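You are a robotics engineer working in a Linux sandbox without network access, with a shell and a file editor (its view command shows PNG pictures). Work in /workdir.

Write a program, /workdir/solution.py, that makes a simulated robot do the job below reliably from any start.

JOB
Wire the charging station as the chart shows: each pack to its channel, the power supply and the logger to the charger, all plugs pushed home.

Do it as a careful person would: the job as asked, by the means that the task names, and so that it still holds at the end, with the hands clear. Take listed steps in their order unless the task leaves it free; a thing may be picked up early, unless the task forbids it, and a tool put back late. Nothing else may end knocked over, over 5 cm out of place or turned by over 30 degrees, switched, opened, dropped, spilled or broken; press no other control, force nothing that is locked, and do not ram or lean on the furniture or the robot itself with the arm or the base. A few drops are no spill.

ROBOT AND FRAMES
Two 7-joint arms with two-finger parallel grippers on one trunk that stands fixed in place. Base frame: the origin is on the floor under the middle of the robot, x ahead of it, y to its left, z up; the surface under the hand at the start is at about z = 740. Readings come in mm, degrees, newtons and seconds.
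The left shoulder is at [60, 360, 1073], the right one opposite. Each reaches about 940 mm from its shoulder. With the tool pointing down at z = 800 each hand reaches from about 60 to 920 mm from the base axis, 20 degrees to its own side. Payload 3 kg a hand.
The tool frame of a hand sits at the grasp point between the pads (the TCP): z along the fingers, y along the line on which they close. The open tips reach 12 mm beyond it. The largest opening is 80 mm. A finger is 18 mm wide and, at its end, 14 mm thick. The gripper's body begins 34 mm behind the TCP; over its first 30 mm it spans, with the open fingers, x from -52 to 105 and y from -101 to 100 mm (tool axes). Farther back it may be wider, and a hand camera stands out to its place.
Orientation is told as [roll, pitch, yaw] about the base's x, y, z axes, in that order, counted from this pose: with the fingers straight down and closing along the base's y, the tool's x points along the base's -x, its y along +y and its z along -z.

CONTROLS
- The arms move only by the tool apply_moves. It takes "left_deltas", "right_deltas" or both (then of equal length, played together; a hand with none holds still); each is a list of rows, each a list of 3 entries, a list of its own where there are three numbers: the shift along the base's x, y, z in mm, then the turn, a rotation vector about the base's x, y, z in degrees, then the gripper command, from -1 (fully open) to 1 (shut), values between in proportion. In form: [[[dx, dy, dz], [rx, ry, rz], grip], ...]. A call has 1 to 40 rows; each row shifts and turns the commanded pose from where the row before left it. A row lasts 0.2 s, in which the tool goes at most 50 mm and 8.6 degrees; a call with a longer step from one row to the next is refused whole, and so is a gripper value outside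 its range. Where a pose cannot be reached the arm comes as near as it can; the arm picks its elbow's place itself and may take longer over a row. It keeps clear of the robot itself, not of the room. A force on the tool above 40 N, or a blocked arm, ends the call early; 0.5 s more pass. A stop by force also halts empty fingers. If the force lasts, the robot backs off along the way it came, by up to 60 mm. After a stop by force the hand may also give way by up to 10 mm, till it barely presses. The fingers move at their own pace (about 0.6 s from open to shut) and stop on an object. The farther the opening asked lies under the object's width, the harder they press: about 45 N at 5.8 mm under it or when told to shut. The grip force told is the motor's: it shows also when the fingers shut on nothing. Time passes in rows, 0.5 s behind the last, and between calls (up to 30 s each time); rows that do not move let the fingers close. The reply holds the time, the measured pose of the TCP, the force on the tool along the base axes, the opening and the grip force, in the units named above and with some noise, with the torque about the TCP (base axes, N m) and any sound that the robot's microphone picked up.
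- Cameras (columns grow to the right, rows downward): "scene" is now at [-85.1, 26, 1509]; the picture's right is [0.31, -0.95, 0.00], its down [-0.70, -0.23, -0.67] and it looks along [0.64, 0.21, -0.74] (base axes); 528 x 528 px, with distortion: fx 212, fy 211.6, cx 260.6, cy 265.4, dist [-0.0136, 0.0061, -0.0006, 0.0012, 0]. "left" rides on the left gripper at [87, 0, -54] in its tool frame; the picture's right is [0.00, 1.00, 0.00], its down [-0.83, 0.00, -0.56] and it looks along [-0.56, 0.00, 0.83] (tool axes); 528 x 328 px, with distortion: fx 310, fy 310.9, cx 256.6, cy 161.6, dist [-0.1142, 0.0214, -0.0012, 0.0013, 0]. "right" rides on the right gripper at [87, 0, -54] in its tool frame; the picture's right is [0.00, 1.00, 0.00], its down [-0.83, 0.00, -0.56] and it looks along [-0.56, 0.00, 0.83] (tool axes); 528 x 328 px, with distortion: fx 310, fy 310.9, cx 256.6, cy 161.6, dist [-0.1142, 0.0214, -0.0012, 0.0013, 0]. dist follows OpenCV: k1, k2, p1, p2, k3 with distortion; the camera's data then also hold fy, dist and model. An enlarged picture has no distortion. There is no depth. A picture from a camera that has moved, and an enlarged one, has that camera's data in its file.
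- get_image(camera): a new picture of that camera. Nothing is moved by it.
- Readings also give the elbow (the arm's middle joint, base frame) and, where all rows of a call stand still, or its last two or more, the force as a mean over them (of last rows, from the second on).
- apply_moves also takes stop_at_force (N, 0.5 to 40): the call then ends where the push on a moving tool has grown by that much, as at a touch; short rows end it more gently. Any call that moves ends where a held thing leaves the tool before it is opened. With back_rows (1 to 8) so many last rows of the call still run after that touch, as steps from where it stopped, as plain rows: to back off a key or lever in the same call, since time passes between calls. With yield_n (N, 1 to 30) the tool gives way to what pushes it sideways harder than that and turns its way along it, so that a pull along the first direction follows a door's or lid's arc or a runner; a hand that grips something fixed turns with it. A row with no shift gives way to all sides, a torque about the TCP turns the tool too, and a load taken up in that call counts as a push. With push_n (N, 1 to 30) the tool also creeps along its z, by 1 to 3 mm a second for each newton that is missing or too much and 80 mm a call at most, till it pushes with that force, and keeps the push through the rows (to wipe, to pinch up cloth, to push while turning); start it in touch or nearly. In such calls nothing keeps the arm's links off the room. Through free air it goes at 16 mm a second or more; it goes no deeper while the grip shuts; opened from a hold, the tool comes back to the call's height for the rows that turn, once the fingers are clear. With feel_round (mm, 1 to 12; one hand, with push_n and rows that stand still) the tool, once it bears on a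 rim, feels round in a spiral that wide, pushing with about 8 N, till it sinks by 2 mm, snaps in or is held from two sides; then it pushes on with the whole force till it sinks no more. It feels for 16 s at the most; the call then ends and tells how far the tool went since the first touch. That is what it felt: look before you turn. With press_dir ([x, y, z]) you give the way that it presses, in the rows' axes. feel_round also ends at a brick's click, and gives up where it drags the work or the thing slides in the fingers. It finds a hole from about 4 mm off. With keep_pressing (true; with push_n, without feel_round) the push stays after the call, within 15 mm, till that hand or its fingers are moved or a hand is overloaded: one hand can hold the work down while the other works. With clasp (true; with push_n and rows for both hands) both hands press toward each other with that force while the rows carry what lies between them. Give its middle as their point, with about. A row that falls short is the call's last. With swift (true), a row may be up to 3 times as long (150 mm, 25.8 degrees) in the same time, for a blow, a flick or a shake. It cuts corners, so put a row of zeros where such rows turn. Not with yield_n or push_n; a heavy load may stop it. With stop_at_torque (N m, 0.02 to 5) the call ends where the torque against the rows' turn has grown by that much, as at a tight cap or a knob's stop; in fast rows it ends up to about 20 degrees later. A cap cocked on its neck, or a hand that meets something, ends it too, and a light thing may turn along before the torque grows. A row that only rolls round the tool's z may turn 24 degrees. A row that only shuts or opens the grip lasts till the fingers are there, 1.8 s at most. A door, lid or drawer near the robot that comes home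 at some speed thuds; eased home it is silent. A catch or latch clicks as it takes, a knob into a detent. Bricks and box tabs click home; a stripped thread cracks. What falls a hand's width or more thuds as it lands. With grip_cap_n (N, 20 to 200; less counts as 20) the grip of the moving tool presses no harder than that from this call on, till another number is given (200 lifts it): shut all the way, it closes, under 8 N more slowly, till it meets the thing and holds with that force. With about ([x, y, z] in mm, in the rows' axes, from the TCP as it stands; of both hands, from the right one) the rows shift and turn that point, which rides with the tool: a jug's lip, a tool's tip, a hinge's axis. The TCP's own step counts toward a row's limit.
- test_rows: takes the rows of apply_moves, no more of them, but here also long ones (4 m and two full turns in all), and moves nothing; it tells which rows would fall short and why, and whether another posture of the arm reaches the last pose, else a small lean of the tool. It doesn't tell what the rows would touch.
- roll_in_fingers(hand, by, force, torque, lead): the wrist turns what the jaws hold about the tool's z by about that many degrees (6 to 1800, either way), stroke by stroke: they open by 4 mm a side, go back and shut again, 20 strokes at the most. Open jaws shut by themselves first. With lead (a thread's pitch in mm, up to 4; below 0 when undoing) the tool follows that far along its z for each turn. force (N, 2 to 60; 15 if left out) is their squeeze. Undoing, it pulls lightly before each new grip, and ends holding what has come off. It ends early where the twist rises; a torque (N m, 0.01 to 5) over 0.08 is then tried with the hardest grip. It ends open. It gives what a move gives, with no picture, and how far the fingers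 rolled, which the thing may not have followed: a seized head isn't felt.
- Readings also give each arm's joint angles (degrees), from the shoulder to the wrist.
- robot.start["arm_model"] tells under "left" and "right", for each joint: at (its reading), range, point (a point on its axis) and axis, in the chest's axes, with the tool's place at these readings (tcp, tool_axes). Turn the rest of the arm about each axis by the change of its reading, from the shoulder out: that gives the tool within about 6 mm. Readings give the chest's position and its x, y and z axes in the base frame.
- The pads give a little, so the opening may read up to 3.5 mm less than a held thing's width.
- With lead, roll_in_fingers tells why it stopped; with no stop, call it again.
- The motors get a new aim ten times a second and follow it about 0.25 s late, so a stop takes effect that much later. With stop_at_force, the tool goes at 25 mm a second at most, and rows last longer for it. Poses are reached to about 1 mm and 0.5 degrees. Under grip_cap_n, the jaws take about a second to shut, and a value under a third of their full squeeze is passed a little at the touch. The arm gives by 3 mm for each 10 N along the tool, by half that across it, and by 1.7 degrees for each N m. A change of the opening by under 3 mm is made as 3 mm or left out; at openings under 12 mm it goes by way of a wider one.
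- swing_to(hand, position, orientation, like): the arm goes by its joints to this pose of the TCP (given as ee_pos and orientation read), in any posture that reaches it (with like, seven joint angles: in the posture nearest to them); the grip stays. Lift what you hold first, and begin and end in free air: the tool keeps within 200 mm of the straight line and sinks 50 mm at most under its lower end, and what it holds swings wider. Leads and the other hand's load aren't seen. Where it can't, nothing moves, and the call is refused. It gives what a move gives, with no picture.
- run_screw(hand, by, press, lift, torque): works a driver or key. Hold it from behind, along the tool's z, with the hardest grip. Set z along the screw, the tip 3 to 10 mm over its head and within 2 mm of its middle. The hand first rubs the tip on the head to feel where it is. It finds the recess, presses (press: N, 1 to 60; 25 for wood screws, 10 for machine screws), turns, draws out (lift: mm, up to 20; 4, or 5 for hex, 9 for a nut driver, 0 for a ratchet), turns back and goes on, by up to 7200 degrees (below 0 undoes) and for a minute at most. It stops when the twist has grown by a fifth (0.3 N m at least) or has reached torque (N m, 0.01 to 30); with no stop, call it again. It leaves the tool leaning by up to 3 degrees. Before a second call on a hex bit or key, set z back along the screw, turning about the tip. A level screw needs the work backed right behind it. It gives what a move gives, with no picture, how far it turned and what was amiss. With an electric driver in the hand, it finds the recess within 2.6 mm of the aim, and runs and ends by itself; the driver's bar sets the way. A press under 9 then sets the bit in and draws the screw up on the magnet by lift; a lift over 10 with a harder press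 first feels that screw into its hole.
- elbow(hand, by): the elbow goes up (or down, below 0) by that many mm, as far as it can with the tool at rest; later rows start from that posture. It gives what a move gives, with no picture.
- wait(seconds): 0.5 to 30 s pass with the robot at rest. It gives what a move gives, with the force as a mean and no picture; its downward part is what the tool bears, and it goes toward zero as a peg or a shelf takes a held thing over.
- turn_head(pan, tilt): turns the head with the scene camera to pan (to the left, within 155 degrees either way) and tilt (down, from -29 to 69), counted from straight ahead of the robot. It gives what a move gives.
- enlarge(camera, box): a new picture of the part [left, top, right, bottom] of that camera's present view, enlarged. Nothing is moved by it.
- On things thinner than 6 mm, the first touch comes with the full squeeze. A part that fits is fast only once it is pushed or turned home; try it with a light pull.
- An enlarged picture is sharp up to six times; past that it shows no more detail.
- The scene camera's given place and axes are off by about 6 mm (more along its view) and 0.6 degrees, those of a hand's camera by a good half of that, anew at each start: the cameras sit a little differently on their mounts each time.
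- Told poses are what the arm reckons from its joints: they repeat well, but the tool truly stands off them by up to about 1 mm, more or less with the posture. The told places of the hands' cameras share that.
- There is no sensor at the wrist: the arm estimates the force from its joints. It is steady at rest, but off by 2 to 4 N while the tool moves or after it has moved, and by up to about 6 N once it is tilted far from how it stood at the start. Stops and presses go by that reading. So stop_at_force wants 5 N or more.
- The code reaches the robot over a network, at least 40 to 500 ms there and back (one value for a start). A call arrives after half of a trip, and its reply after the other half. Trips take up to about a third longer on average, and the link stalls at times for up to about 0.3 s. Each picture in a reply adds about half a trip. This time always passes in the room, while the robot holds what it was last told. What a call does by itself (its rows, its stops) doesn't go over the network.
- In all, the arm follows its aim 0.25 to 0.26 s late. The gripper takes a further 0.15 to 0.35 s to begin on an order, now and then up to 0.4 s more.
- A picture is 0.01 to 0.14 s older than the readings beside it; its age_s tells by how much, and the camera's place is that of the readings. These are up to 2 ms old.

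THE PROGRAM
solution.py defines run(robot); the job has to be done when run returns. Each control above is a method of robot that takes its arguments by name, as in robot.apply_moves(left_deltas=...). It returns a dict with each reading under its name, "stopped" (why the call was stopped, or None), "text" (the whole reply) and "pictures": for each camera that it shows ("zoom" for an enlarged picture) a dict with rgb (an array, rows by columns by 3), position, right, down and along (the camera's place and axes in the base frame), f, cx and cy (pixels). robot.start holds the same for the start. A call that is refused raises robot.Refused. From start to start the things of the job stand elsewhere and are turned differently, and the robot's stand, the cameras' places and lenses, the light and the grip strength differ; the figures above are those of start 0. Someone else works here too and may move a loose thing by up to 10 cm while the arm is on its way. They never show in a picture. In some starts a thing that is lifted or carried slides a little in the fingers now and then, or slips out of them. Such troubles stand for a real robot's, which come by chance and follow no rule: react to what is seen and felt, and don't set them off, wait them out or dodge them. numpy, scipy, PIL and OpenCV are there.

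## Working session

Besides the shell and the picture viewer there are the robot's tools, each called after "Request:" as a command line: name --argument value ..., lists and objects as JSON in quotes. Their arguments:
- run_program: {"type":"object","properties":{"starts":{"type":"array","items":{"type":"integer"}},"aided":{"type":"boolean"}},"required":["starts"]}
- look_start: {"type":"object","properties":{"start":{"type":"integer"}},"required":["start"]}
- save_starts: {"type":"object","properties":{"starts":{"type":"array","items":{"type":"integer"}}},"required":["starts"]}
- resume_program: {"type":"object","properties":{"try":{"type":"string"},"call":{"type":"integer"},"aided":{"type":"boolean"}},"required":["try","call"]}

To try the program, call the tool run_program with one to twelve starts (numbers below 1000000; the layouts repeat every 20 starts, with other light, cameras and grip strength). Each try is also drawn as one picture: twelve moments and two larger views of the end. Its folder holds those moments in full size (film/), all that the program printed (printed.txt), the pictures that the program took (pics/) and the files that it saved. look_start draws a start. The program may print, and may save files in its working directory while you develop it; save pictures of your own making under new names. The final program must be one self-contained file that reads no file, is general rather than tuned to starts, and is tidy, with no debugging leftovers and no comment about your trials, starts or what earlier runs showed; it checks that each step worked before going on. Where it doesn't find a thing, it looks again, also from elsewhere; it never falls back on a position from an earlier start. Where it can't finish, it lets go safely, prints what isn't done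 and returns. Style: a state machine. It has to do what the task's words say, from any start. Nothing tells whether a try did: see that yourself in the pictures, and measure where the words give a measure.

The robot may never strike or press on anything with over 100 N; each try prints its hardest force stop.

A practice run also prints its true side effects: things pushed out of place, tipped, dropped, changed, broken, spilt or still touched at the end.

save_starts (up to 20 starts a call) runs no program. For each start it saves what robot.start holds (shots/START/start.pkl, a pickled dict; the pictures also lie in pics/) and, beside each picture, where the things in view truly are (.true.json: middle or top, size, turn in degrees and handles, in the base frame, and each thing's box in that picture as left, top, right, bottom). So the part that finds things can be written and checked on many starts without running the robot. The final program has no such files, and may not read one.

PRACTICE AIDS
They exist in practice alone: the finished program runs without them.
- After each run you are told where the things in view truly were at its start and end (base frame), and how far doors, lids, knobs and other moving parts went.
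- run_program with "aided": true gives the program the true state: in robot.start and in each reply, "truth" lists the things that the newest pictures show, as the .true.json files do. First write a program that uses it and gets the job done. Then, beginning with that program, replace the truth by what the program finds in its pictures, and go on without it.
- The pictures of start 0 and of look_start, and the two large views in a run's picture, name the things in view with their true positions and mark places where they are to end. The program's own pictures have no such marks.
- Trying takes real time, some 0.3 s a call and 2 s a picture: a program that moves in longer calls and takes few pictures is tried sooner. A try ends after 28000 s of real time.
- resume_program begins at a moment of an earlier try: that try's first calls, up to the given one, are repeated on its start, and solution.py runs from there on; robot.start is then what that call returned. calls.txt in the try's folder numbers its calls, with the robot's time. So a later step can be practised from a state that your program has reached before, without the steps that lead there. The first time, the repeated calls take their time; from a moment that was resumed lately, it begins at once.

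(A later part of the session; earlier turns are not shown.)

```bash
cd /workdir; cat src/c_leads.py src/d_model.py
```

```text
# --------------------------------------------------------------------------
# Seeing plugs and cords
# --------------------------------------------------------------------------
STRIDE = 4.0


def distance_to(mask):
    return cv2.distanceTransform((~mask).astype(np.uint8), cv2.DIST_L2, 5)


def colour_classes(rgb, on_wood, blur):
    """Share of each lead colour in each pixel, judged against the wood around it."""
    rgb = np.maximum(cv2.GaussianBlur(np.asarray(rgb, np.float32), (0, 0), 0.5), 0) + 3
    r, g, b = np.moveaxis(rgb, -1, 0)
    redness, yellowness = 1 - g / r, 1 - b / g
    wood = on_wood & (yellowness > 0.13) & (yellowness < 0.5) & (redness > 0) & (redness < 0.27) & (r > 35)
    typical = np.median(rgb[wood], 0) if wood.sum() > 50 else np.array([130.0, 110.0, 75.0])
    wood = (wood & (b / r < 1.12 * typical[2] / typical[0])).astype(np.float32)
    local = ((cv2.GaussianBlur(rgb * wood[..., None], (0, 0), blur) + 0.01 * typical)
             / (cv2.GaussianBlur(wood, (0, 0), blur) + 0.01)[..., None])
    light = r / local[..., 0]
    black = ramp(light, 0.55, 0.25)
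    yellow = ramp(yellowness - 1 + typical[2] / typical[1], 0.12, 0.36) * ramp(redness, 0.55, 0.42) * ramp(light, 0.3, 0.45)
    red = ramp(redness, 0.28, 0.55) * ramp(yellowness, 0.7, 0.5) * ramp(light, 0.15, 0.3)
    white = ramp(b / r * local[..., 0] / local[..., 2], 1.06, 1.28) * ramp(light, 0.45, 0.7)
    return {'yellow': yellow, 'red': red, 'white': white, 'black': black * (1 - red)}


def bar_surface(rear, front, width, height, squareness, spacing):
    """Middles and outward area vectors of patches that cover a rounded bar along x."""
    half = np.array([front - rear, width, height]) / 2
    middles, areas = [], []
    for axis, side in itertools.product(range(3), (-1, 1)):
        ticks = [[side] if k == axis else np.linspace(-1, 1, max(2, round(2 * half[k] / spacing)) + 1) for k in range(3)]
        p = np.stack(np.meshgrid(*ticks, indexing='ij'), -1).squeeze(axis)
        section = (abs(p[..., 1]) ** squareness + abs(p[..., 2]) ** squareness) ** (1 / squareness)
        p = half * p / ((abs(p[..., 0]) ** 20 + section ** 20) ** (1 / 20))[..., None]
        middle = (p[1:, 1:] + p[:-1, :-1] + p[1:, :-1] + p[:-1, 1:]).reshape(-1, 3) / 4
        area = np.cross(p[1:, 1:] - p[:-1, :-1], p[1:, :-1] - p[:-1, 1:]).reshape(-1, 3) / 2
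        middles.append(middle + [(rear + front) / 2, 0, 0])
        areas.append(area * np.sign((area * middle).sum(1))[:, None])
    return np.vstack(middles), np.vstack(areas)


def plug_parts(kind, spacing):
    """Surfaces of a plug as (colour, weight, middles, areas); the body comes first."""
    rear, shoulder, tip, width = PLUG_SIZE[kind]
    parts = [(kind, 1.0, (rear, shoulder, width, PLUG_HEIGHT, 2 if kind == 'black' else 14)),
             ('black', 1.0, (rear - RELIEF, rear, 7, 7, 2)),
             (CORD_COLOUR[kind], 1.5, (rear - RELIEF - 12, rear - RELIEF, 4, 4, 2))]
    if kind == 'yellow':
        parts.append((kind, 0.6, (shoulder, tip, 14, 7, 14)))
    return [(colour, weight, *bar_surface(*bar, spacing)) for colour, weight, bar in parts]


def cover(view, field, middles, areas, places, axes):
    """Sum of a field over the outline of a surface, for many poses; and the outline's area."""
    points = middles @ axes.transpose(0, 2, 1) + places[:, None]
    sight = view.camera.pos - points
    distance = norm(sight)
    facing = np.maximum((areas @ axes.transpose(0, 2, 1) * sight).sum(-1), 0) / distance
    facing *= (norm(view.camera.pos - places.mean(0)) / distance) ** 2
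    return (sample(field, view.project(points)) * facing).sum(1), facing.sum(1)


def climb(score, start, steps, rounds):
    """Maximise a function of many parameter rows at once, by ever finer patterns."""
    best, steps = np.array(start, float), np.array(steps, float)
    pattern = grid(*[(0, -1, 1)] * len(best))
    for _ in range(rounds):
        for _ in range(8):
            values = score(best + pattern * steps)
            if values.argmax() == 0:
                break
            best = best + pattern[values.argmax()] * steps
        steps /= 2
    return best, values.max()


class TableMap:
    """The table top as seen from one place, laid out flat and sorted into colours."""

    def __init__(self, views, x_range, y_range, step):
        self.camera, self.step = views[0].camera, step
        self.corner = np.array([x_range[1], y_range[1], CORD_RADIUS])
        points = plane_points(self.corner, [0, -1, 0], [-1, 0, 0], (0, np.ptp(y_range)), (0, np.ptp(x_range)), step)
        margins = np.array([view.margin(points) for view in views])
        self.rgb = np.choose(margins.argmax(0)[..., None], [view.colours(points) for view in views])
        x, y = points[..., 0], points[..., 1]
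        seen = margins.max(0) > 1
        station = (x > -7.5) & (abs(y) < 345)
        table = seen & ~station & (x > TABLE_FRONT) & (y < TABLE_LEFT)
        self.classes = colour_classes(self.rgb, table, 10 / step)
        foreign = np.where(table, sum(self.classes.values()) - self.classes['yellow'] > 0.3, ~station)
        self.bulky = table & foreign & (distance_to(distance_to(~foreign) * step > 21) * step < 27)
        table &= ~self.bulky
        for colour, where in (('yellow', seen & (x < 2)), ('red', seen & (x < 12)), ('white', table), ('black', table)):
            self.classes[colour] = self.classes[colour] * where
        self.bare = table * np.clip(1 - sum(self.classes.values()), 0, 1)

    def project(self, points):
        sight = np.asarray(points, float) - self.camera.pos
        flat = self.camera.pos[:2] + sight[..., :2] * ((CORD_RADIUS - self.camera.pos[2]) / sight[..., 2])[..., None]
        return (self.corner[:2] - flat)[..., ::-1] / self.step

    def place(self, uv, z):
        """The point at height z that shows at a pixel."""
        flat = self.corner[:2] - np.asarray(uv, float)[..., ::-1] * self.step
        share = (self.camera.pos[2] - np.asarray(z, float)) / (self.camera.pos[2] - CORD_RADIUS)
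        xy = self.camera.pos[:2] + (flat - self.camera.pos[:2]) * share[..., None]
        return np.concatenate([xy, np.broadcast_to(z, xy.shape[:-1])[..., None]], -1)

    def outline(self, points, grow=0.0):
        mask = np.zeros(self.bare.shape, np.uint8)
        cv2.fillConvexPoly(mask, cv2.convexHull(np.round(self.project(points)).astype(np.int32)), 1)
        size = 2 * int(grow / self.step) + 1
        return cv2.dilate(mask, np.ones((size, size), np.uint8)) > 0

    def fields(self, kind, spacing, taken=None):
        """Evidence for and against each part of a plug of this kind, pixel by pixel."""
        fields = {}
        for colour in {kind, 'black', CORD_COLOUR[kind]}:
            others = sum(share for name, share in self.classes.items() if name != colour)
            field = self.classes[colour] - self.bare - 0.25 * others
            if taken is not None:
                field = np.where(taken, -0.5, field)
            fields[colour] = cv2.GaussianBlur(field.astype(np.float32), (0, 0), 0.45 * spacing / self.step)
        return fields

    def fit_plug(self, kind, fields, spacing, starts):
        """Best pose of a plug lying flat, from rows of (x, y, heading); with the share that shows."""
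        parts = plug_parts(kind, spacing)

        def covers(rows, chosen):
            places = np.c_[rows[:, :2], np.full(len(rows), PLUG_HEIGHT / 2)]
            axes = np.array([turn(heading) for heading in rows[:, 2]])
            return [(weight, *cover(self, fields[colour], middles, areas, places, axes))
                    for colour, weight, middles, areas in chosen]

        def score(rows):
            return sum(weight * total for weight, total, _ in covers(rows, parts))

        values = score(starts)
        first = starts[values.argmax()]
        other = abs(wrap(starts[:, 2] - first[2])) > 50
        seeds = [first] + ([starts[other][values[other].argmax()]] if other.any() else [])
        best, _ = max((climb(score, seed, (2, 2, 8), 4) for seed in seeds), key=lambda result: result[1])
        sums = covers(best[None], parts)
        quality = sum(w * total[0] for w, total, _ in sums) / sum(w * area[0] for w, _, area in sums)
        return level_pose([best[0], best[1], PLUG_HEIGHT / 2, wrap(best[2])]), quality

    def find_plugs(self, kind):
        """All loose plugs of a kind as (pose, quality), the clearest first."""
        taken = np.zeros(self.bare.shape, bool)
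        found = []
        for _ in range(14):
            blobs = cv2.GaussianBlur((self.classes[kind] * ~taken).astype(np.float32), (0, 0), 6 / self.step)
            if blobs.max() < 0.42:
                break
            x, y, _ = self.place(np.unravel_index(blobs.argmax(), blobs.shape)[::-1], PLUG_HEIGHT / 2)
            starts = np.array([(*((x, y, 0) + turn(heading) @ (along, across, 0))[:2], heading)
                               for heading, along, across in grid(range(0, 360, 20), (-2, 4, 10), (-3, 0, 3))])
            pose, quality = self.fit_plug(kind, self.fields(kind, 3.0, taken), 3.0, starts)
            if quality > 0.3:
                found.append((pose, quality))
                taken |= self.outline(pose(plug_corners(kind)))
            taken |= self.outline(grid((x - 6, x + 6), (y - 6, y + 6), [PLUG_HEIGHT / 2]))
        return sorted(found, key=lambda plug: -plug[1])

    def centre_on_cord(self, kind, pose):
        """The sideways shift that brings a hand's pose over the nearest cord of this kind, or None."""
        across = np.arange(-9, 9.1, 0.5)
        flat = Pose([*pose.pos[:2], CORD_RADIUS + 0.5], turn(pose.yaw))
        share = sample(self.classes[CORD_COLOUR[kind]], self.project(flat(grid(range(-4, 5), across, [0]))))
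        profile = ndimage.gaussian_filter1d(share.reshape(9, -1).mean(0), 3)
        best = np.argmax(profile - 0.02 * abs(across))
        return across[best] * flat.axes[:, 1] if profile[best] > 0.35 else None

    def follow_cord(self, kind, poses):
        """Follow the cord from the first of these plugs.

        Returns the pixel path of its first stretch, and (cost, pixel path) of a cord to each other plug.
        """
        own = cv2.GaussianBlur(self.classes[CORD_COLOUR[kind]].astype(np.float32), (0, 0), 1.0 / self.step)
        toll = (1 - ramp(own, 0.1, 0.85)) * (0.45 + 1.3 * self.bare)
        tails = np.array([pose([[PLUG_SIZE[kind][0] - RELIEF - back, 0, 0] for back in (2, 8)]) for pose in poses])
        droop = tails[:, 0, 2] - PLUG_HEIGHT / 2
        tails = self.project(tails)
        outward = np.arctan2(*(tails[:, 1] - tails[:, 0]).T[::-1])
        bends = np.radians([-32, -20, -12, -6, -2.5, 0, 2.5, 6, 12, 20, 32])
        starts = grid((-2, 0, 2), (-2, 0, 2), (-0.25, 0, 0.25))
        uv, angle, cost = tails[0, 0] + starts[:, :2] / self.step, outward[0] + starts[:, 2], 0.1 * norm(starts)
        history, best = [(uv, None)], [(np.inf, 0, 0)] * len(poses)
        for n in range(1, int((CORD_LENGTH + droop[0] + droop.max() + 50) / STRIDE)):
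            parent = np.repeat(np.arange(len(cost)), len(bends))
            bend = np.tile(bends, len(cost))
            angle = angle[parent] + bend
            uv = uv[parent] + STRIDE / self.step * np.c_[np.cos(angle), np.sin(angle)]
            cost = cost[parent] + 0.45 + sample(toll - 0.45, uv) + 9 * bend ** 2
            order = np.argsort(cost)
            cells = np.round(np.c_[uv[order] * self.step / 2.5, angle[order] / 0.2]).astype(np.int64)
            keep = order[np.sort(np.unique(cells @ [1 << 40, 1 << 20, 1], return_index=True)[1])[:600]]
            uv, angle, cost = uv[keep], angle[keep], cost[keep]
            history.append((uv, parent[keep]))
            for k in range(1, len(poses)):
                excess = (n + 1) * STRIDE - CORD_LENGTH - droop[0] - droop[k]
                total = (cost + (excess / (18 + 0.25 * (droop[0] + droop[k]))) ** 2
                         + 0.35 * self.step * norm(uv - tails[k, 0]) + 3 * (1 + np.cos(angle - outward[k])))
                best[k] = min(best[k], (total.min(), n, total.argmin()))

        def path(n, i):
            points = []
            for places, parents in history[n::-1]:
                points.append(places[i])
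                i = None if parents is None else parents[i]
            return np.array(points[::-1])

        return path(45, 0)[:36], [(total, path(n, i)) for total, n, i in best[1:]]


def plug_corners(kind):
    rear, shoulder, tip, width = PLUG_SIZE[kind]
    return np.vstack([grid((rear, shoulder), (-width / 2, width / 2), (-PLUG_HEIGHT / 2, PLUG_HEIGHT / 2)),
                      grid([tip], (1.5 - width / 2, width / 2 - 1.5), (-3, 3))])


def gauge_plug(view, kind, expected):
    """Pose in the hand's frame of the plug between the fingers, and how clearly its outline shows."""
    rgb = np.maximum(cv2.GaussianBlur(view.rgb.astype(np.float32), (0, 0), 1.0), 0) + 3
    r, g, b = np.moveaxis(rgb, -1, 0)
    if kind == 'yellow':
        share = ramp(1 - b / g, 0.35, 0.6) * ramp(1 - g / r, 0.55, 0.42)
        share *= ramp(g / np.percentile(g[share >= min(share.max(), 0.9)], 70), 0.35, 0.6)
    elif kind == 'white':
        share = ramp(b / r, 0.66, 0.82) * ramp(g / np.percentile(g, 80), 0.3, 0.5)
    else:
        share = ramp(np.log(r / np.percentile(r, 85)), -0.7, -1.5)
    scale = view.f[0] / norm(view.camera.pos - expected.pos)
    best = np.array([*expected.pos, expected.pitch])
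    prior = best.copy()
    for blur, steps in ((1.3, (1.5, 0.5, 1, 4)), (0.5, (0.6, 0.3, 0.4, 1.5))):
        parts = plug_parts(kind, 1.5 * blur)[:2 if kind == 'black' else 1]
        field = -2.5 * blur * scale ** 2 * ndimage.gaussian_laplace(share, blur * scale)

        def edge_length(rows):
            axes = np.array([turn(0, pitch) for pitch in rows[:, 3]])
            return sum(cover(view, field, middles, areas, rows[:, :3], axes)[0] for _, _, middles, areas in parts)

        def score(rows):
            return edge_length(rows) - (((rows - prior) / (4, 1, 4, 10)) ** 2).sum(1)

        if blur > 1:
            starts = prior + grid(range(-6, 7, 3), [0], range(-8, 9, 2), range(-24, 25, 6))
            best = starts[score(starts).argmax()]
        best, _ = climb(score, best, steps, 3)
    return Pose(best[:3], turn(0, best[3])), edge_length(best[None])[0]


# --------------------------------------------------------------------------
# What lies on the table
# --------------------------------------------------------------------------
class Plug:
    """One end of a lead."""

    def __init__(self, kind):
        self.kind = kind
        self.mate = None
        self.pose = None        # where it was last seen or left
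        self.seen = False
        self.handled = False    # its lead was moved since the last survey
        self.socket = None      # the socket that it sits in
        self.goal = None        # the socket that it is meant for
        self.firm = False       # it is known to be pushed home
        self.cord = None        # points along its cord, from this end on
        self.whole = False      # the cord could be followed to the mate
        self.covered = False    # a cord lies on top of it
        self.tries = dict.fromkeys(Way, 0)

    @property
    def tail(self):
        return self.pose([PLUG_SIZE[self.kind][0] - RELIEF, 0, 0])


class Way(enum.Enum):
    """Ways to take a plug."""
    PLUG_IN = 'by its body, to plug it in'
    SHIFT = 'by its body, to lay it down in a better place'
    PULL = 'by its cord, to draw it into the open'
    PRESS = 'by its body, to press it home again'


def match_plugs(table, plugs):
    """Tell which of the plugs in view is which, by their cords and by where they last were."""
    kind = plugs[0].kind
    loose = [plug for plug in plugs if plug.socket is None]
    found = table.find_plugs(kind)[:min(len(loose) + 2, 9)]
    seated = [plug for plug in plugs if plug.socket is not None]
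    poses = [pose for pose, _ in found] + [plug.pose for plug in seated]
    absent = len(poses)
    link = np.full((absent + 1, absent + 1), 40.0)
    stretches, paths = [], {}
    for i, pose in enumerate(poses):
        others = [j for j in range(absent) if j != i]
        stretch, results = table.follow_cord(kind, [pose] + [poses[j] for j in others])
        stretches.append(stretch)
        for j, (cost, path) in zip(others, results):
            paths[i, j] = cost, path
    for i, j in itertools.combinations(range(absent), 2):
        cost, path = paths[i, j]
        if paths[j, i][0] < cost:
            cost, path = paths[j, i][0], paths[j, i][1][::-1]
        paths[i, j], paths[j, i] = (cost, path), (cost, path[::-1])
        link[i, j] = link[j, i] = min(cost, 40) + 0.01 * norm(poses[i].pos - poses[j].pos)

    def surprise(plug, pose):
        if plug.pose is None:
            return 0.0
        moved = norm(pose.pos - plug.pose.pos)
        return np.interp(moved, (0, 5, 40, 150, 600), (0, 0.5, 8, 12, 20)) * (0.4 if plug.handled else 1)

    choices = list(range(len(found))) + [absent] * max(len(loose) - len(found), 0)
    orders = np.array(list(itertools.permutations(choices, len(loose))), int)
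    index = {plug: orders[:, n] for n, plug in enumerate(loose)}
    index.update({plug: np.full(len(orders), len(found) + n) for n, plug in enumerate(seated)})
    total = sum(link[index[plug], index[plug.mate]] for plug in plugs) / 2
    for plug in loose:
        costs = [surprise(plug, pose) + 40 * (1 - quality) for pose, quality in found]
        total = total + np.array(costs + [40.0] * (len(seated) + 1))[index[plug]]
    chosen = {plug: rows[total.argmin()] for plug, rows in index.items()}
    for plug, i in chosen.items():
        plug.seen = i != absent
        cost, path = paths.get((i, chosen[plug.mate]), (np.inf, None))
        plug.whole = cost < 38
        plug.cord = path if plug.whole else stretches[i] if plug.seen else None
        if plug.seen:
            plug.pose, plug.handled = poses[i], False
    return [pose for i, (pose, quality) in enumerate(found) if i not in chosen.values() and quality > 0.6]


def raise_cords(table, plugs):
    """Turn the cords' pixel paths into points, lifted where they leave a plug or climb over one."""
    lying = [plug for plug in plugs if plug.seen and plug.socket is None]
    for plug in plugs:
        plug.covered = False
    for plug in plugs:
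        if plug.cord is None:
            continue
        path = plug.cord
        along = STRIDE * np.arange(len(path))
        z = np.full(len(path), CORD_RADIUS)
        for end, distance in [(plug, along)] + [(plug.mate, along[::-1])] * int(plug.whole):
            span = 35 if end.socket is None else 150
            z = np.maximum(z, CORD_RADIUS + (end.pose.pos[2] - CORD_RADIUS) * np.cos(np.pi / 2 * ramp(distance, 0, span)) ** 2)
        shows = sample(table.classes[CORD_COLOUR[plug.kind]], path) > 0.5
        on_top = table.place(path, PLUG_HEIGHT + CORD_RADIUS)
        for under in lying:
            rear, shoulder, _, width = PLUG_SIZE[under.kind]
            x, y, _ = under.pose.inverse()(on_top).T
            over = shows & (x > rear) & (x < shoulder + 3) & (abs(y) < width / 2) & (z < 22)
            if over.sum() >= 2:
                under.covered = True
                gap = abs(along[:, None] - along[over]).min(1)
                z = np.maximum(z, CORD_RADIUS + PLUG_HEIGHT * np.cos(np.pi / 2 * ramp(gap, 0, 55)) ** 2)
        plug.cord = table.place(path, z)


class Heights:
    """Height of whatever stands on the table, on a grid of 1 mm."""
    CORNER = np.array([-400, -540])

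    def __init__(self, table, plugs, without, cord_free=0.0):
        """Leaves out one plug and the first stretch of its cord."""
        self.z = np.zeros((560, 1080), np.float32)
        for plug in plugs:
            if plug.cord is not None and not (plug.whole and plug.mate is without):
                self.add_cord(plug.cord[int(cord_free / STRIDE):] if plug is without else plug.cord)
            if plug.seen and plug is not without:
                self.add_solid(plug.pose(plug_corners(plug.kind)), plug.pose.pos[2] + PLUG_HEIGHT / 2)
                self.add_cord(np.array([plug.pose.pos, plug.tail]), 3.5)
        for front, middle, half, top in STATION_BLOCKS:
            self.add_solid(grid((front, 150), (middle - half, middle + half), [0]), top)
        rows, columns = np.nonzero(table.bulky)
        places = table.place(np.c_[columns, rows], 10.0)
        cells = self.cells(places[places[:, 1] < 0])
        self.z[cells] = np.maximum(self.z[cells], 30)

    def cells(self, points):
        index = np.round(points[..., :2] - self.CORNER).astype(int)
        return np.clip(index[..., 0], 0, len(self.z) - 1), np.clip(index[..., 1], 0, self.z.shape[1] - 1)

    def add_solid(self, corners, top):
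        mask = np.zeros(self.z.shape, np.uint8)
        cv2.fillConvexPoly(mask, cv2.convexHull(np.stack(self.cells(corners)[::-1], -1).astype(np.int32)), 1)
        np.maximum(self.z, mask * np.float32(top), out=self.z)

    def add_cord(self, points, radius=CORD_RADIUS):
        if len(points) > 1:
            line = np.concatenate([np.linspace(a, b, int(norm(a - b)) + 2) for a, b in zip(points, points[1:])])
            disc = grid(range(-3, 4), range(-3, 4), [radius])
            tube = (line[:, None] + disc[norm(disc[:, :2]) <= radius]).reshape(-1, 3)
            np.maximum.at(self.z, self.cells(tube), tube[:, 2].astype(np.float32))

    def grown(self, by):
        return cv2.dilate(self.z, cv2.getStructuringElement(cv2.MORPH_ELLIPSE, (2 * by + 1, 2 * by + 1)))

    def room(self):
        """Distance to the nearest thing, for each cell."""
        return distance_to(self.z > 0)
```

```bash
cd /workdir; cat src/e_plan.py src/f_robot.py
```

```text
# --------------------------------------------------------------------------
# Planning
# --------------------------------------------------------------------------
class Grasp:
    """A way to take a plug: the hand's pose on it, the opening, and where the hand is to take it."""

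    def __init__(self, plug, way, cost, pose, opening, end=None):
        self.plug, self.way, self.cost, self.pose, self.opening, self.end = plug, way, cost, pose, opening, end
        self.arm = None
        self.hold = pose.inverse() @ plug.pose      # the plug in the hand's frame


def tip_drop(tilt):
    """How far the lowest edge of the fingers lies under the grasp point."""
    return FINGER_TIP * np.cos(np.radians(tilt)) + 9 * np.sin(np.radians(abs(tilt)))


def hand_underside(opening, closed):
    """Points of the fingertips, as far as they sweep in closing, and of the rest of the hand."""
    inner = opening / 2
    tips = grid(np.linspace(-9, 9, 7), np.r_[np.linspace(closed / 2 + 2.5, inner, 2), inner + np.linspace(3, 14, 5)], [-FINGER_TIP])
    rest = np.vstack([grid((-10, -5, 0, 5, 10), [inner + y], [z]) for y, z in ((14, 5), (17, 9), (20, 13), (23, 18), (26, 22))]
                     + [grid([-9], inner + np.array([0, 7, 14]), (0, 12, 24)),
                        grid((-22, 22), np.linspace(0, 101, 14), [34]), grid((-31, 31), np.linspace(0, 101, 14), [50]),
                        grid((30, 52), (0, 16), [46]), grid((-105, -97, -80), (0, 8, 16), [48])])
    return [np.vstack([points, points * [1, -1, 1]]) for points in (tips, rest)]


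def fit_hand(heights, tight, loose, pose, opening, closed):
    """How far the hand must be raised to clear what lies there, and how narrowly it then passes."""
    tips, rest = (pose(points) for points in hand_underside(opening, closed))
    at_tips, at_rest = heights.cells(tips), heights.cells(rest)
    rise = max(0.0, (tight[at_tips] + 0.4 - tips[:, 2]).max(), (tight[at_rest] + 2 - rest[:, 2]).max())
    graze = max(0.0, (loose[at_tips] - tips[:, 2]).max() - rise) + max(0.0, (loose[at_rest] + 4 - rest[:, 2]).max() - rise)
    return rise, min(graze, 14.0)


def body_grasps(heights, plug, way):
    """Grasps on the plug's body that clear everything, with their costs."""
    width = PLUG_SIZE[plug.kind][3]
    tight, loose = heights.grown(1), heights.grown(4)
    if way is Way.PLUG_IN:
        options = grid((0, -8, 8, -16, 16, -24, 24), (TILT, 21, 10), (-8, -11), (6, 3), (0, -2.5, 2.5))
    else:
        options = grid((0, -15, 15, -30, 30, 180, 165, 195), (5, TILT, 24), (-5, -11, 1, 7), (5, 3), [0])
    highest = 1.5 if plug.kind == 'black' else 4.2
    grasps = []
    for askew, tilt, along, slack, across in options:
        skew = np.radians(abs(wrap(2 * askew) / 2))
        opening = width / np.cos(skew) + 18 * np.tan(skew) + 2 * (slack + abs(across))
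        place = plug.pose([along, across, 0])
        pose = Pose([*place[:2], tip_drop(tilt) + 1.0], turn(wrap(plug.pose.yaw + askew), -tilt))
        rise, graze = fit_hand(heights, tight, loose, pose, opening, width)
        if rise <= highest and abs(pose.yaw) < 115:
            cost = (3.0 * rise / highest + 0.25 * graze + 14 * skew ** 2 + 0.15 * (6 - slack) + 0.15 * abs(across)
                    + 0.08 * abs(tilt - options[0, 1]) + 0.12 * abs(along - options[0, 2]) + 6 * plug.covered)
            grasp = Grasp(plug, way, cost, pose.shifted([0, 0, rise]), opening)
            square = Pose(plug.pose([along, 0, grasp.pose.pos[2] - PLUG_HEIGHT / 2]),
                          turn(plug.pose.yaw + 180 * round(askew / 180), -tilt))
            grasp.hold = square.inverse() @ plug.pose
            grasps.append(grasp)
    return grasps


def spot_costs(heights, room, plug, places):
    """How bad each place would be for this plug to lie in."""
    x, y = places[..., 0], places[..., 1]
    return (0.4 * np.maximum(32 - room[heights.cells(places)], 0) + 0.15 * np.maximum(x + 75, 0)
            + 0.05 * np.maximum(-190 - x, 0) + 0.2 * np.maximum(abs(y) - 335, 0)
            + 0.006 * abs(y - SOCKET_Y[plug.goal]) + 0.01 * norm(places - plug.pose.pos)
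            + (0.03 * np.maximum(norm(places - plug.mate.tail) - 220, 0) if plug.mate.pose else 0))


def cord_grasps(heights, plug):
    """Grasps on the cord behind the plug, each with the pull that brings the plug into the open."""
    tight, loose, room = heights.grown(1), heights.grown(4), heights.room()
    cord, grasps = plug.cord, []
    for i in range(2, min(len(cord) - 3, 30), 2):
        ahead = cord[i - 2] - cord[i + 2]
        if cord[i, 2] > 7 or room[heights.cells(cord[i])] < 8:
            continue
        heading = np.degrees(np.arctan2(ahead[1], ahead[0]))
        pulls = np.array([length * turn(direction)[:, 0] for length in (45, 70, 100)
                          for direction in (heading + 180, heading + 150, heading + 210, 180, 145, 215)])
        ends = cord[i] + pulls
        chain = np.repeat(np.vstack([cord[i::-2], plug.pose.pos])[None], len(pulls), 0)
        links = norm(np.diff(chain[0], axis=0))
        for share in np.linspace(0.1, 1, 10):
            chain[:, 0] = cord[i] + share * pulls
            for n, link in enumerate(links):
                toward = chain[:, n + 1] - chain[:, n]
                chain[:, n + 1] = chain[:, n] + toward * (link / norm(toward))[:, None]
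        nose = chain[:, -1] - chain[:, -2]
        costs = (spot_costs(heights, room, plug, chain[:, -1]) + 2 * np.arctan2(nose[:, 1], nose[:, 0]) ** 2
                 + 0.2 * np.maximum(TABLE_FRONT + 40 - ends[:, 0], 0) + 0.3 * np.maximum(ends[:, 0] + 70, 0)
                 + 0.2 * np.maximum(abs(ends[:, 1]) - 350, 0))
        best = costs.argmin()
        for askew, tilt in grid((0, -20, 20), (0, 12)):
            pose = Pose([*cord[i, :2], tip_drop(tilt) + 0.4], turn(wrap(2 * (heading + askew)) / 2, -tilt))
            opening = 15 + 0.3 * abs(askew)
            rise, graze = fit_hand(heights, tight, loose, pose, opening, 2 * CORD_RADIUS)
            if rise < 0.1:
                cost = 0.6 * costs[best] + 0.25 * graze + 0.05 * abs(askew) + 0.08 * tilt + 0.015 * STRIDE * i
                end = Pose(pose.pos + pulls[best] * [1, 1, 0], turn(0.5 * pose.yaw, -tilt))
                grasps.append(Grasp(plug, Way.PULL, cost, pose, opening, end))
    return grasps


def choose_arm(grasps, arms, goal_of):
    """The cheapest of the grasps that an arm can reach, both on the table and at its goal."""
    best = None
    for grasp in sorted(grasps, key=lambda grasp: grasp.cost):
        if best and grasp.cost > best.cost:
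            break
        poses = (grasp.pose, goal_of(grasp))
        margin, arm = max(((min(arm.reach(pose) for pose in poses), arm) for arm in arms), key=lambda pair: pair[0])
        grasp.cost += 0.04 * max(35 - margin, 0)
        if margin > 5 and (best is None or grasp.cost < best.cost):
            grasp.arm, best = arm, grasp
    return best


def plan_grasp(table, plugs, plug, arms):
    """The best way to bring this plug nearer to its socket, or None."""
    heights = Heights(table, plugs, plug)
    seat = seated_pose(plug.goal)
    plans = [choose_arm(body_grasps(heights, plug, Way.PLUG_IN), arms, lambda grasp: seat @ grasp.hold.inverse())]
    if plans[0] is None or plans[0].cost + 5 * plug.tries[Way.PLUG_IN] > 8:
        cleared = Heights(table, plugs, plug, cord_free=140)
        spots = grid(range(-210, -59, 10), range(-340, 341, 10), [PLUG_HEIGHT / 2])
        costs = spot_costs(cleared, cleared.room(), plug, spots)
        upright = Pose([-8, 0, 9], turn(0, -TILT))
        inserter = max(arms, key=lambda arm: arm.reach(seat @ upright))
        shifts = body_grasps(heights, plug, Way.SHIFT)
        for arm in arms:
            for n in np.argsort(costs):
                if min(a.reach(upright.shifted(spots[n])) for a in (arm, inserter)) > 30:
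                    break
            options = [copy.copy(grasp) for grasp in shifts]
            for grasp in options:
                backward = grasp.hold.axes[0, 0] < 0
                grasp.end = Pose(spots[n], turn(np.copysign(70, plug.pose.yaw) * backward)) @ grasp.hold.inverse()
                grasp.cost += 7 + 0.6 * costs[n] + 4 * backward
            plans.append(choose_arm(options, [arm], lambda grasp: grasp.end))
        pulls = cord_grasps(cleared, plug)
        for grasp in pulls:
            grasp.cost += 7
        plans.append(choose_arm(pulls, arms, lambda grasp: grasp.end))
    plans = [plan for plan in plans if plan]
    for plan in plans:
        plan.cost += 5 * plug.tries[plan.way]
    return min(plans, key=lambda plan: plan.cost, default=None)


def hanging_cord(pair):
    """Roughly where the cord between two sockets will come to lie."""
    a, b = SOCKET_Y[list(pair)]
    angle = np.linspace(0, np.pi, 40)
    depth = np.interp(abs(a - b), (100, 200), (180, 150))
    return np.c_[-15 - (18 + depth) * np.sin(angle) ** 0.7, (a + b) / 2 + (a - b) / 2 * np.cos(angle)]


def in_the_way(cord, plug):
    """How much a cord along these points would hinder the grasp of a plug."""
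    gap = norm(cord[:, :2] - plug.pose([-8, 0, 0])[:2]).min()
    return ramp(gap, 50, 20) * np.interp(plug.pose.pos[0], (-130, -70), (1, 2.2)) * (1.8 if plug.kind == 'black' else 1)


def first_move_cost(plug, socket, other_socket):
    """How much plugging this end in first would drag or twist the loose end."""
    before = (plug.mate.pose.inverse()(plug.pose.pos))[1]
    across = SOCKET_Y[socket] - plug.mate.tail[1]
    crosses_now = across * np.sign(before) < 35
    crosses_later = across * (SOCKET_Y[other_socket] - SOCKET_Y[socket]) > 0
    return 0.05 * max(abs(across) - 150, 0) + 0.004 * abs(across) + 6 * crosses_now + 4 * crosses_later


def order_leads(leads, pairs):
    """Give each untouched lead its pair of sockets and its first end; returns those ends, best first."""
    def start(lead, pair):
        return min(((first_move_cost(plug, *sockets), plug, sockets) for plug in lead for sockets in (pair, pair[::-1])),
                   key=lambda option: option[0])

    def lead_cost(lead, pair):
        middle = np.mean([plug.pose.pos[1] for plug in lead])
        return start(lead, pair)[0] + ((middle - SOCKET_Y[list(pair)].mean()) / 100) ** 2

    firsts, cords = [], []
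    for kind in PLUG_SIZE:
        own = [lead for lead in leads if lead[0].kind == kind]
        shares = itertools.permutations([pair for pair in pairs if SOCKET_KIND[pair[0]] == kind], len(own))
        for lead, pair in zip(own, min(shares, key=lambda share: sum(map(lead_cost, own, share)))):
            _, plug, (plug.goal, plug.mate.goal) = start(lead, pair)
            firsts.append(plug)
            cords.append(hanging_cord(pair))
    hindrance = np.array([[sum(in_the_way(cord, end) for end in (later, later.mate))
                           + 0.8 * sum(in_the_way(later.cord, end) for end in (first, first.mate) if later.cord is not None)
                           for later in firsts] for first, cord in zip(firsts, cords)])
    totals = {order: sum(hindrance[pair] for pair in itertools.combinations(order, 2))
              for order in itertools.permutations(range(len(firsts)))}
    return sorted(((min(total for order, total in totals.items() if order[0] == n), plug) for n, plug in enumerate(firsts)),
                  key=lambda pair: pair[0])


# --------------------------------------------------------------------------
# The robot
# --------------------------------------------------------------------------
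class Setback(Exception):
    """A step did not work out."""


class Link:
    """The robot, with its latest readings and the sounds that it has heard."""

    def __init__(self, robot):
        self.robot, self.readings, self.sounds = robot, robot.start, []

    def call(self, control, **arguments):
        try:
            reply = getattr(self.robot, control)(**arguments)
        except self.robot.Refused as refusal:
            raise Setback(f'{control} was refused: {refusal}')
        if 'left_ee_pos' in reply:
            self.readings = reply
        self.sounds += [line for line in reply['text'].splitlines() if line.startswith('heard')]
        return reply

    def heard(self, sound):
        """Whether this sound was heard since it was last asked for."""
        before = self.sounds
        self.sounds = [line.replace(sound, '') for line in before]
        return self.sounds != before

    def picture(self, camera, box=None):
        reply = self.call('enlarge', camera=camera, box=box) if box else self.call('get_image', camera=camera)
        return View(reply['pictures']['zoom' if box else camera])


class Arm:
    """One arm with its hand and camera. Poses are those of the hand in the station's frame."""

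    def __init__(self, link, side):
        self.link, self.side = link, side
        self.frame = level_pose([0, 0, 0, 0])       # the station as this arm reckons it
        self.mount = None                           # correction of its camera's place
        self.opening = 80.0

    def reading(self, name):
        return self.link.readings[f'{self.side}_{name}']

    @property
    def told_pose(self):
        return Pose(self.reading('ee_pos'), turn(*self.reading('orientation')[::-1]))

    @property
    def pose(self):
        return self.frame.inverse() @ self.told_pose

    def reach(self, pose):
        """How much farther than this pose the arm could stretch."""
        told = self.frame @ pose
        wrist = (told([0, 0, 207]) - SHOULDER[self.side]) @ told.axes
        return 719.4 - np.hypot(wrist[2], norm(wrist[:2]) - 88)

    def rows(self, poses, step):
        rows, now, grip = [], self.told_pose, float(np.clip(1 - self.opening / 40, -1, 1))
        for pose in poses:
            goal = self.frame @ pose
            shift = goal.pos - now.pos
            spin = Rotation.from_matrix(goal.axes @ now.axes.T).as_rotvec(degrees=True)
            count = int(max(norm(shift) / step, norm(spin) / 7.5)) + 1
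            rows += [[(shift / count).tolist(), (spin / count).tolist(), grip]] * count
            now = goal
        return rows + [[[0, 0, 0], [0, 0, 0], grip]]

    def play(self, rows, **options):
        """Run rows; returns whether they were stopped."""
        for first in range(0, len(rows), 40):
            if self.link.call('apply_moves', **{f'{self.side}_deltas': rows[first:first + 40]}, **options)['stopped']:
                return True
        return False

    def move(self, *poses, step=45.0, **options):
        """Go through the poses and make sure that the last one is reached."""
        self.play(self.rows(poses, step), **options)
        miss = poses[-1].inverse() @ self.pose
        if norm(miss.pos) > 4 or Rotation.from_matrix(miss.axes).magnitude() > 0.06:
            raise Setback(f'the {self.side} hand did not get there')

    def feel(self, *poses, force, step=5.0):
        """Go through the poses until the hand touches something; returns whether it did."""
        return self.play(self.rows(poses, step), stop_at_force=force)

    def grip(self, opening):
        """Open or shut the fingers; returns the width that they come to."""
        self.opening = opening
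        self.play(self.rows([], 1) * 2)
        return self.reading('width')

    def look(self, box=None):
        return self.link.picture(self.side, box).seen_from(self.frame, self.mount)

    def above(self, z):
        pose = self.pose
        return pose.shifted([0, 0, max(z - pose.pos[2], 0)])

    def parking(self):
        return self.frame.inverse() @ Pose(PARKING[self.side], np.eye(3))

    @property
    def parked(self):
        return norm(self.told_pose.pos - PARKING[self.side]) < 15

    def park(self):
        if not self.parked:
            self.move(self.above(CARRY_Z + 30), self.parking())
```

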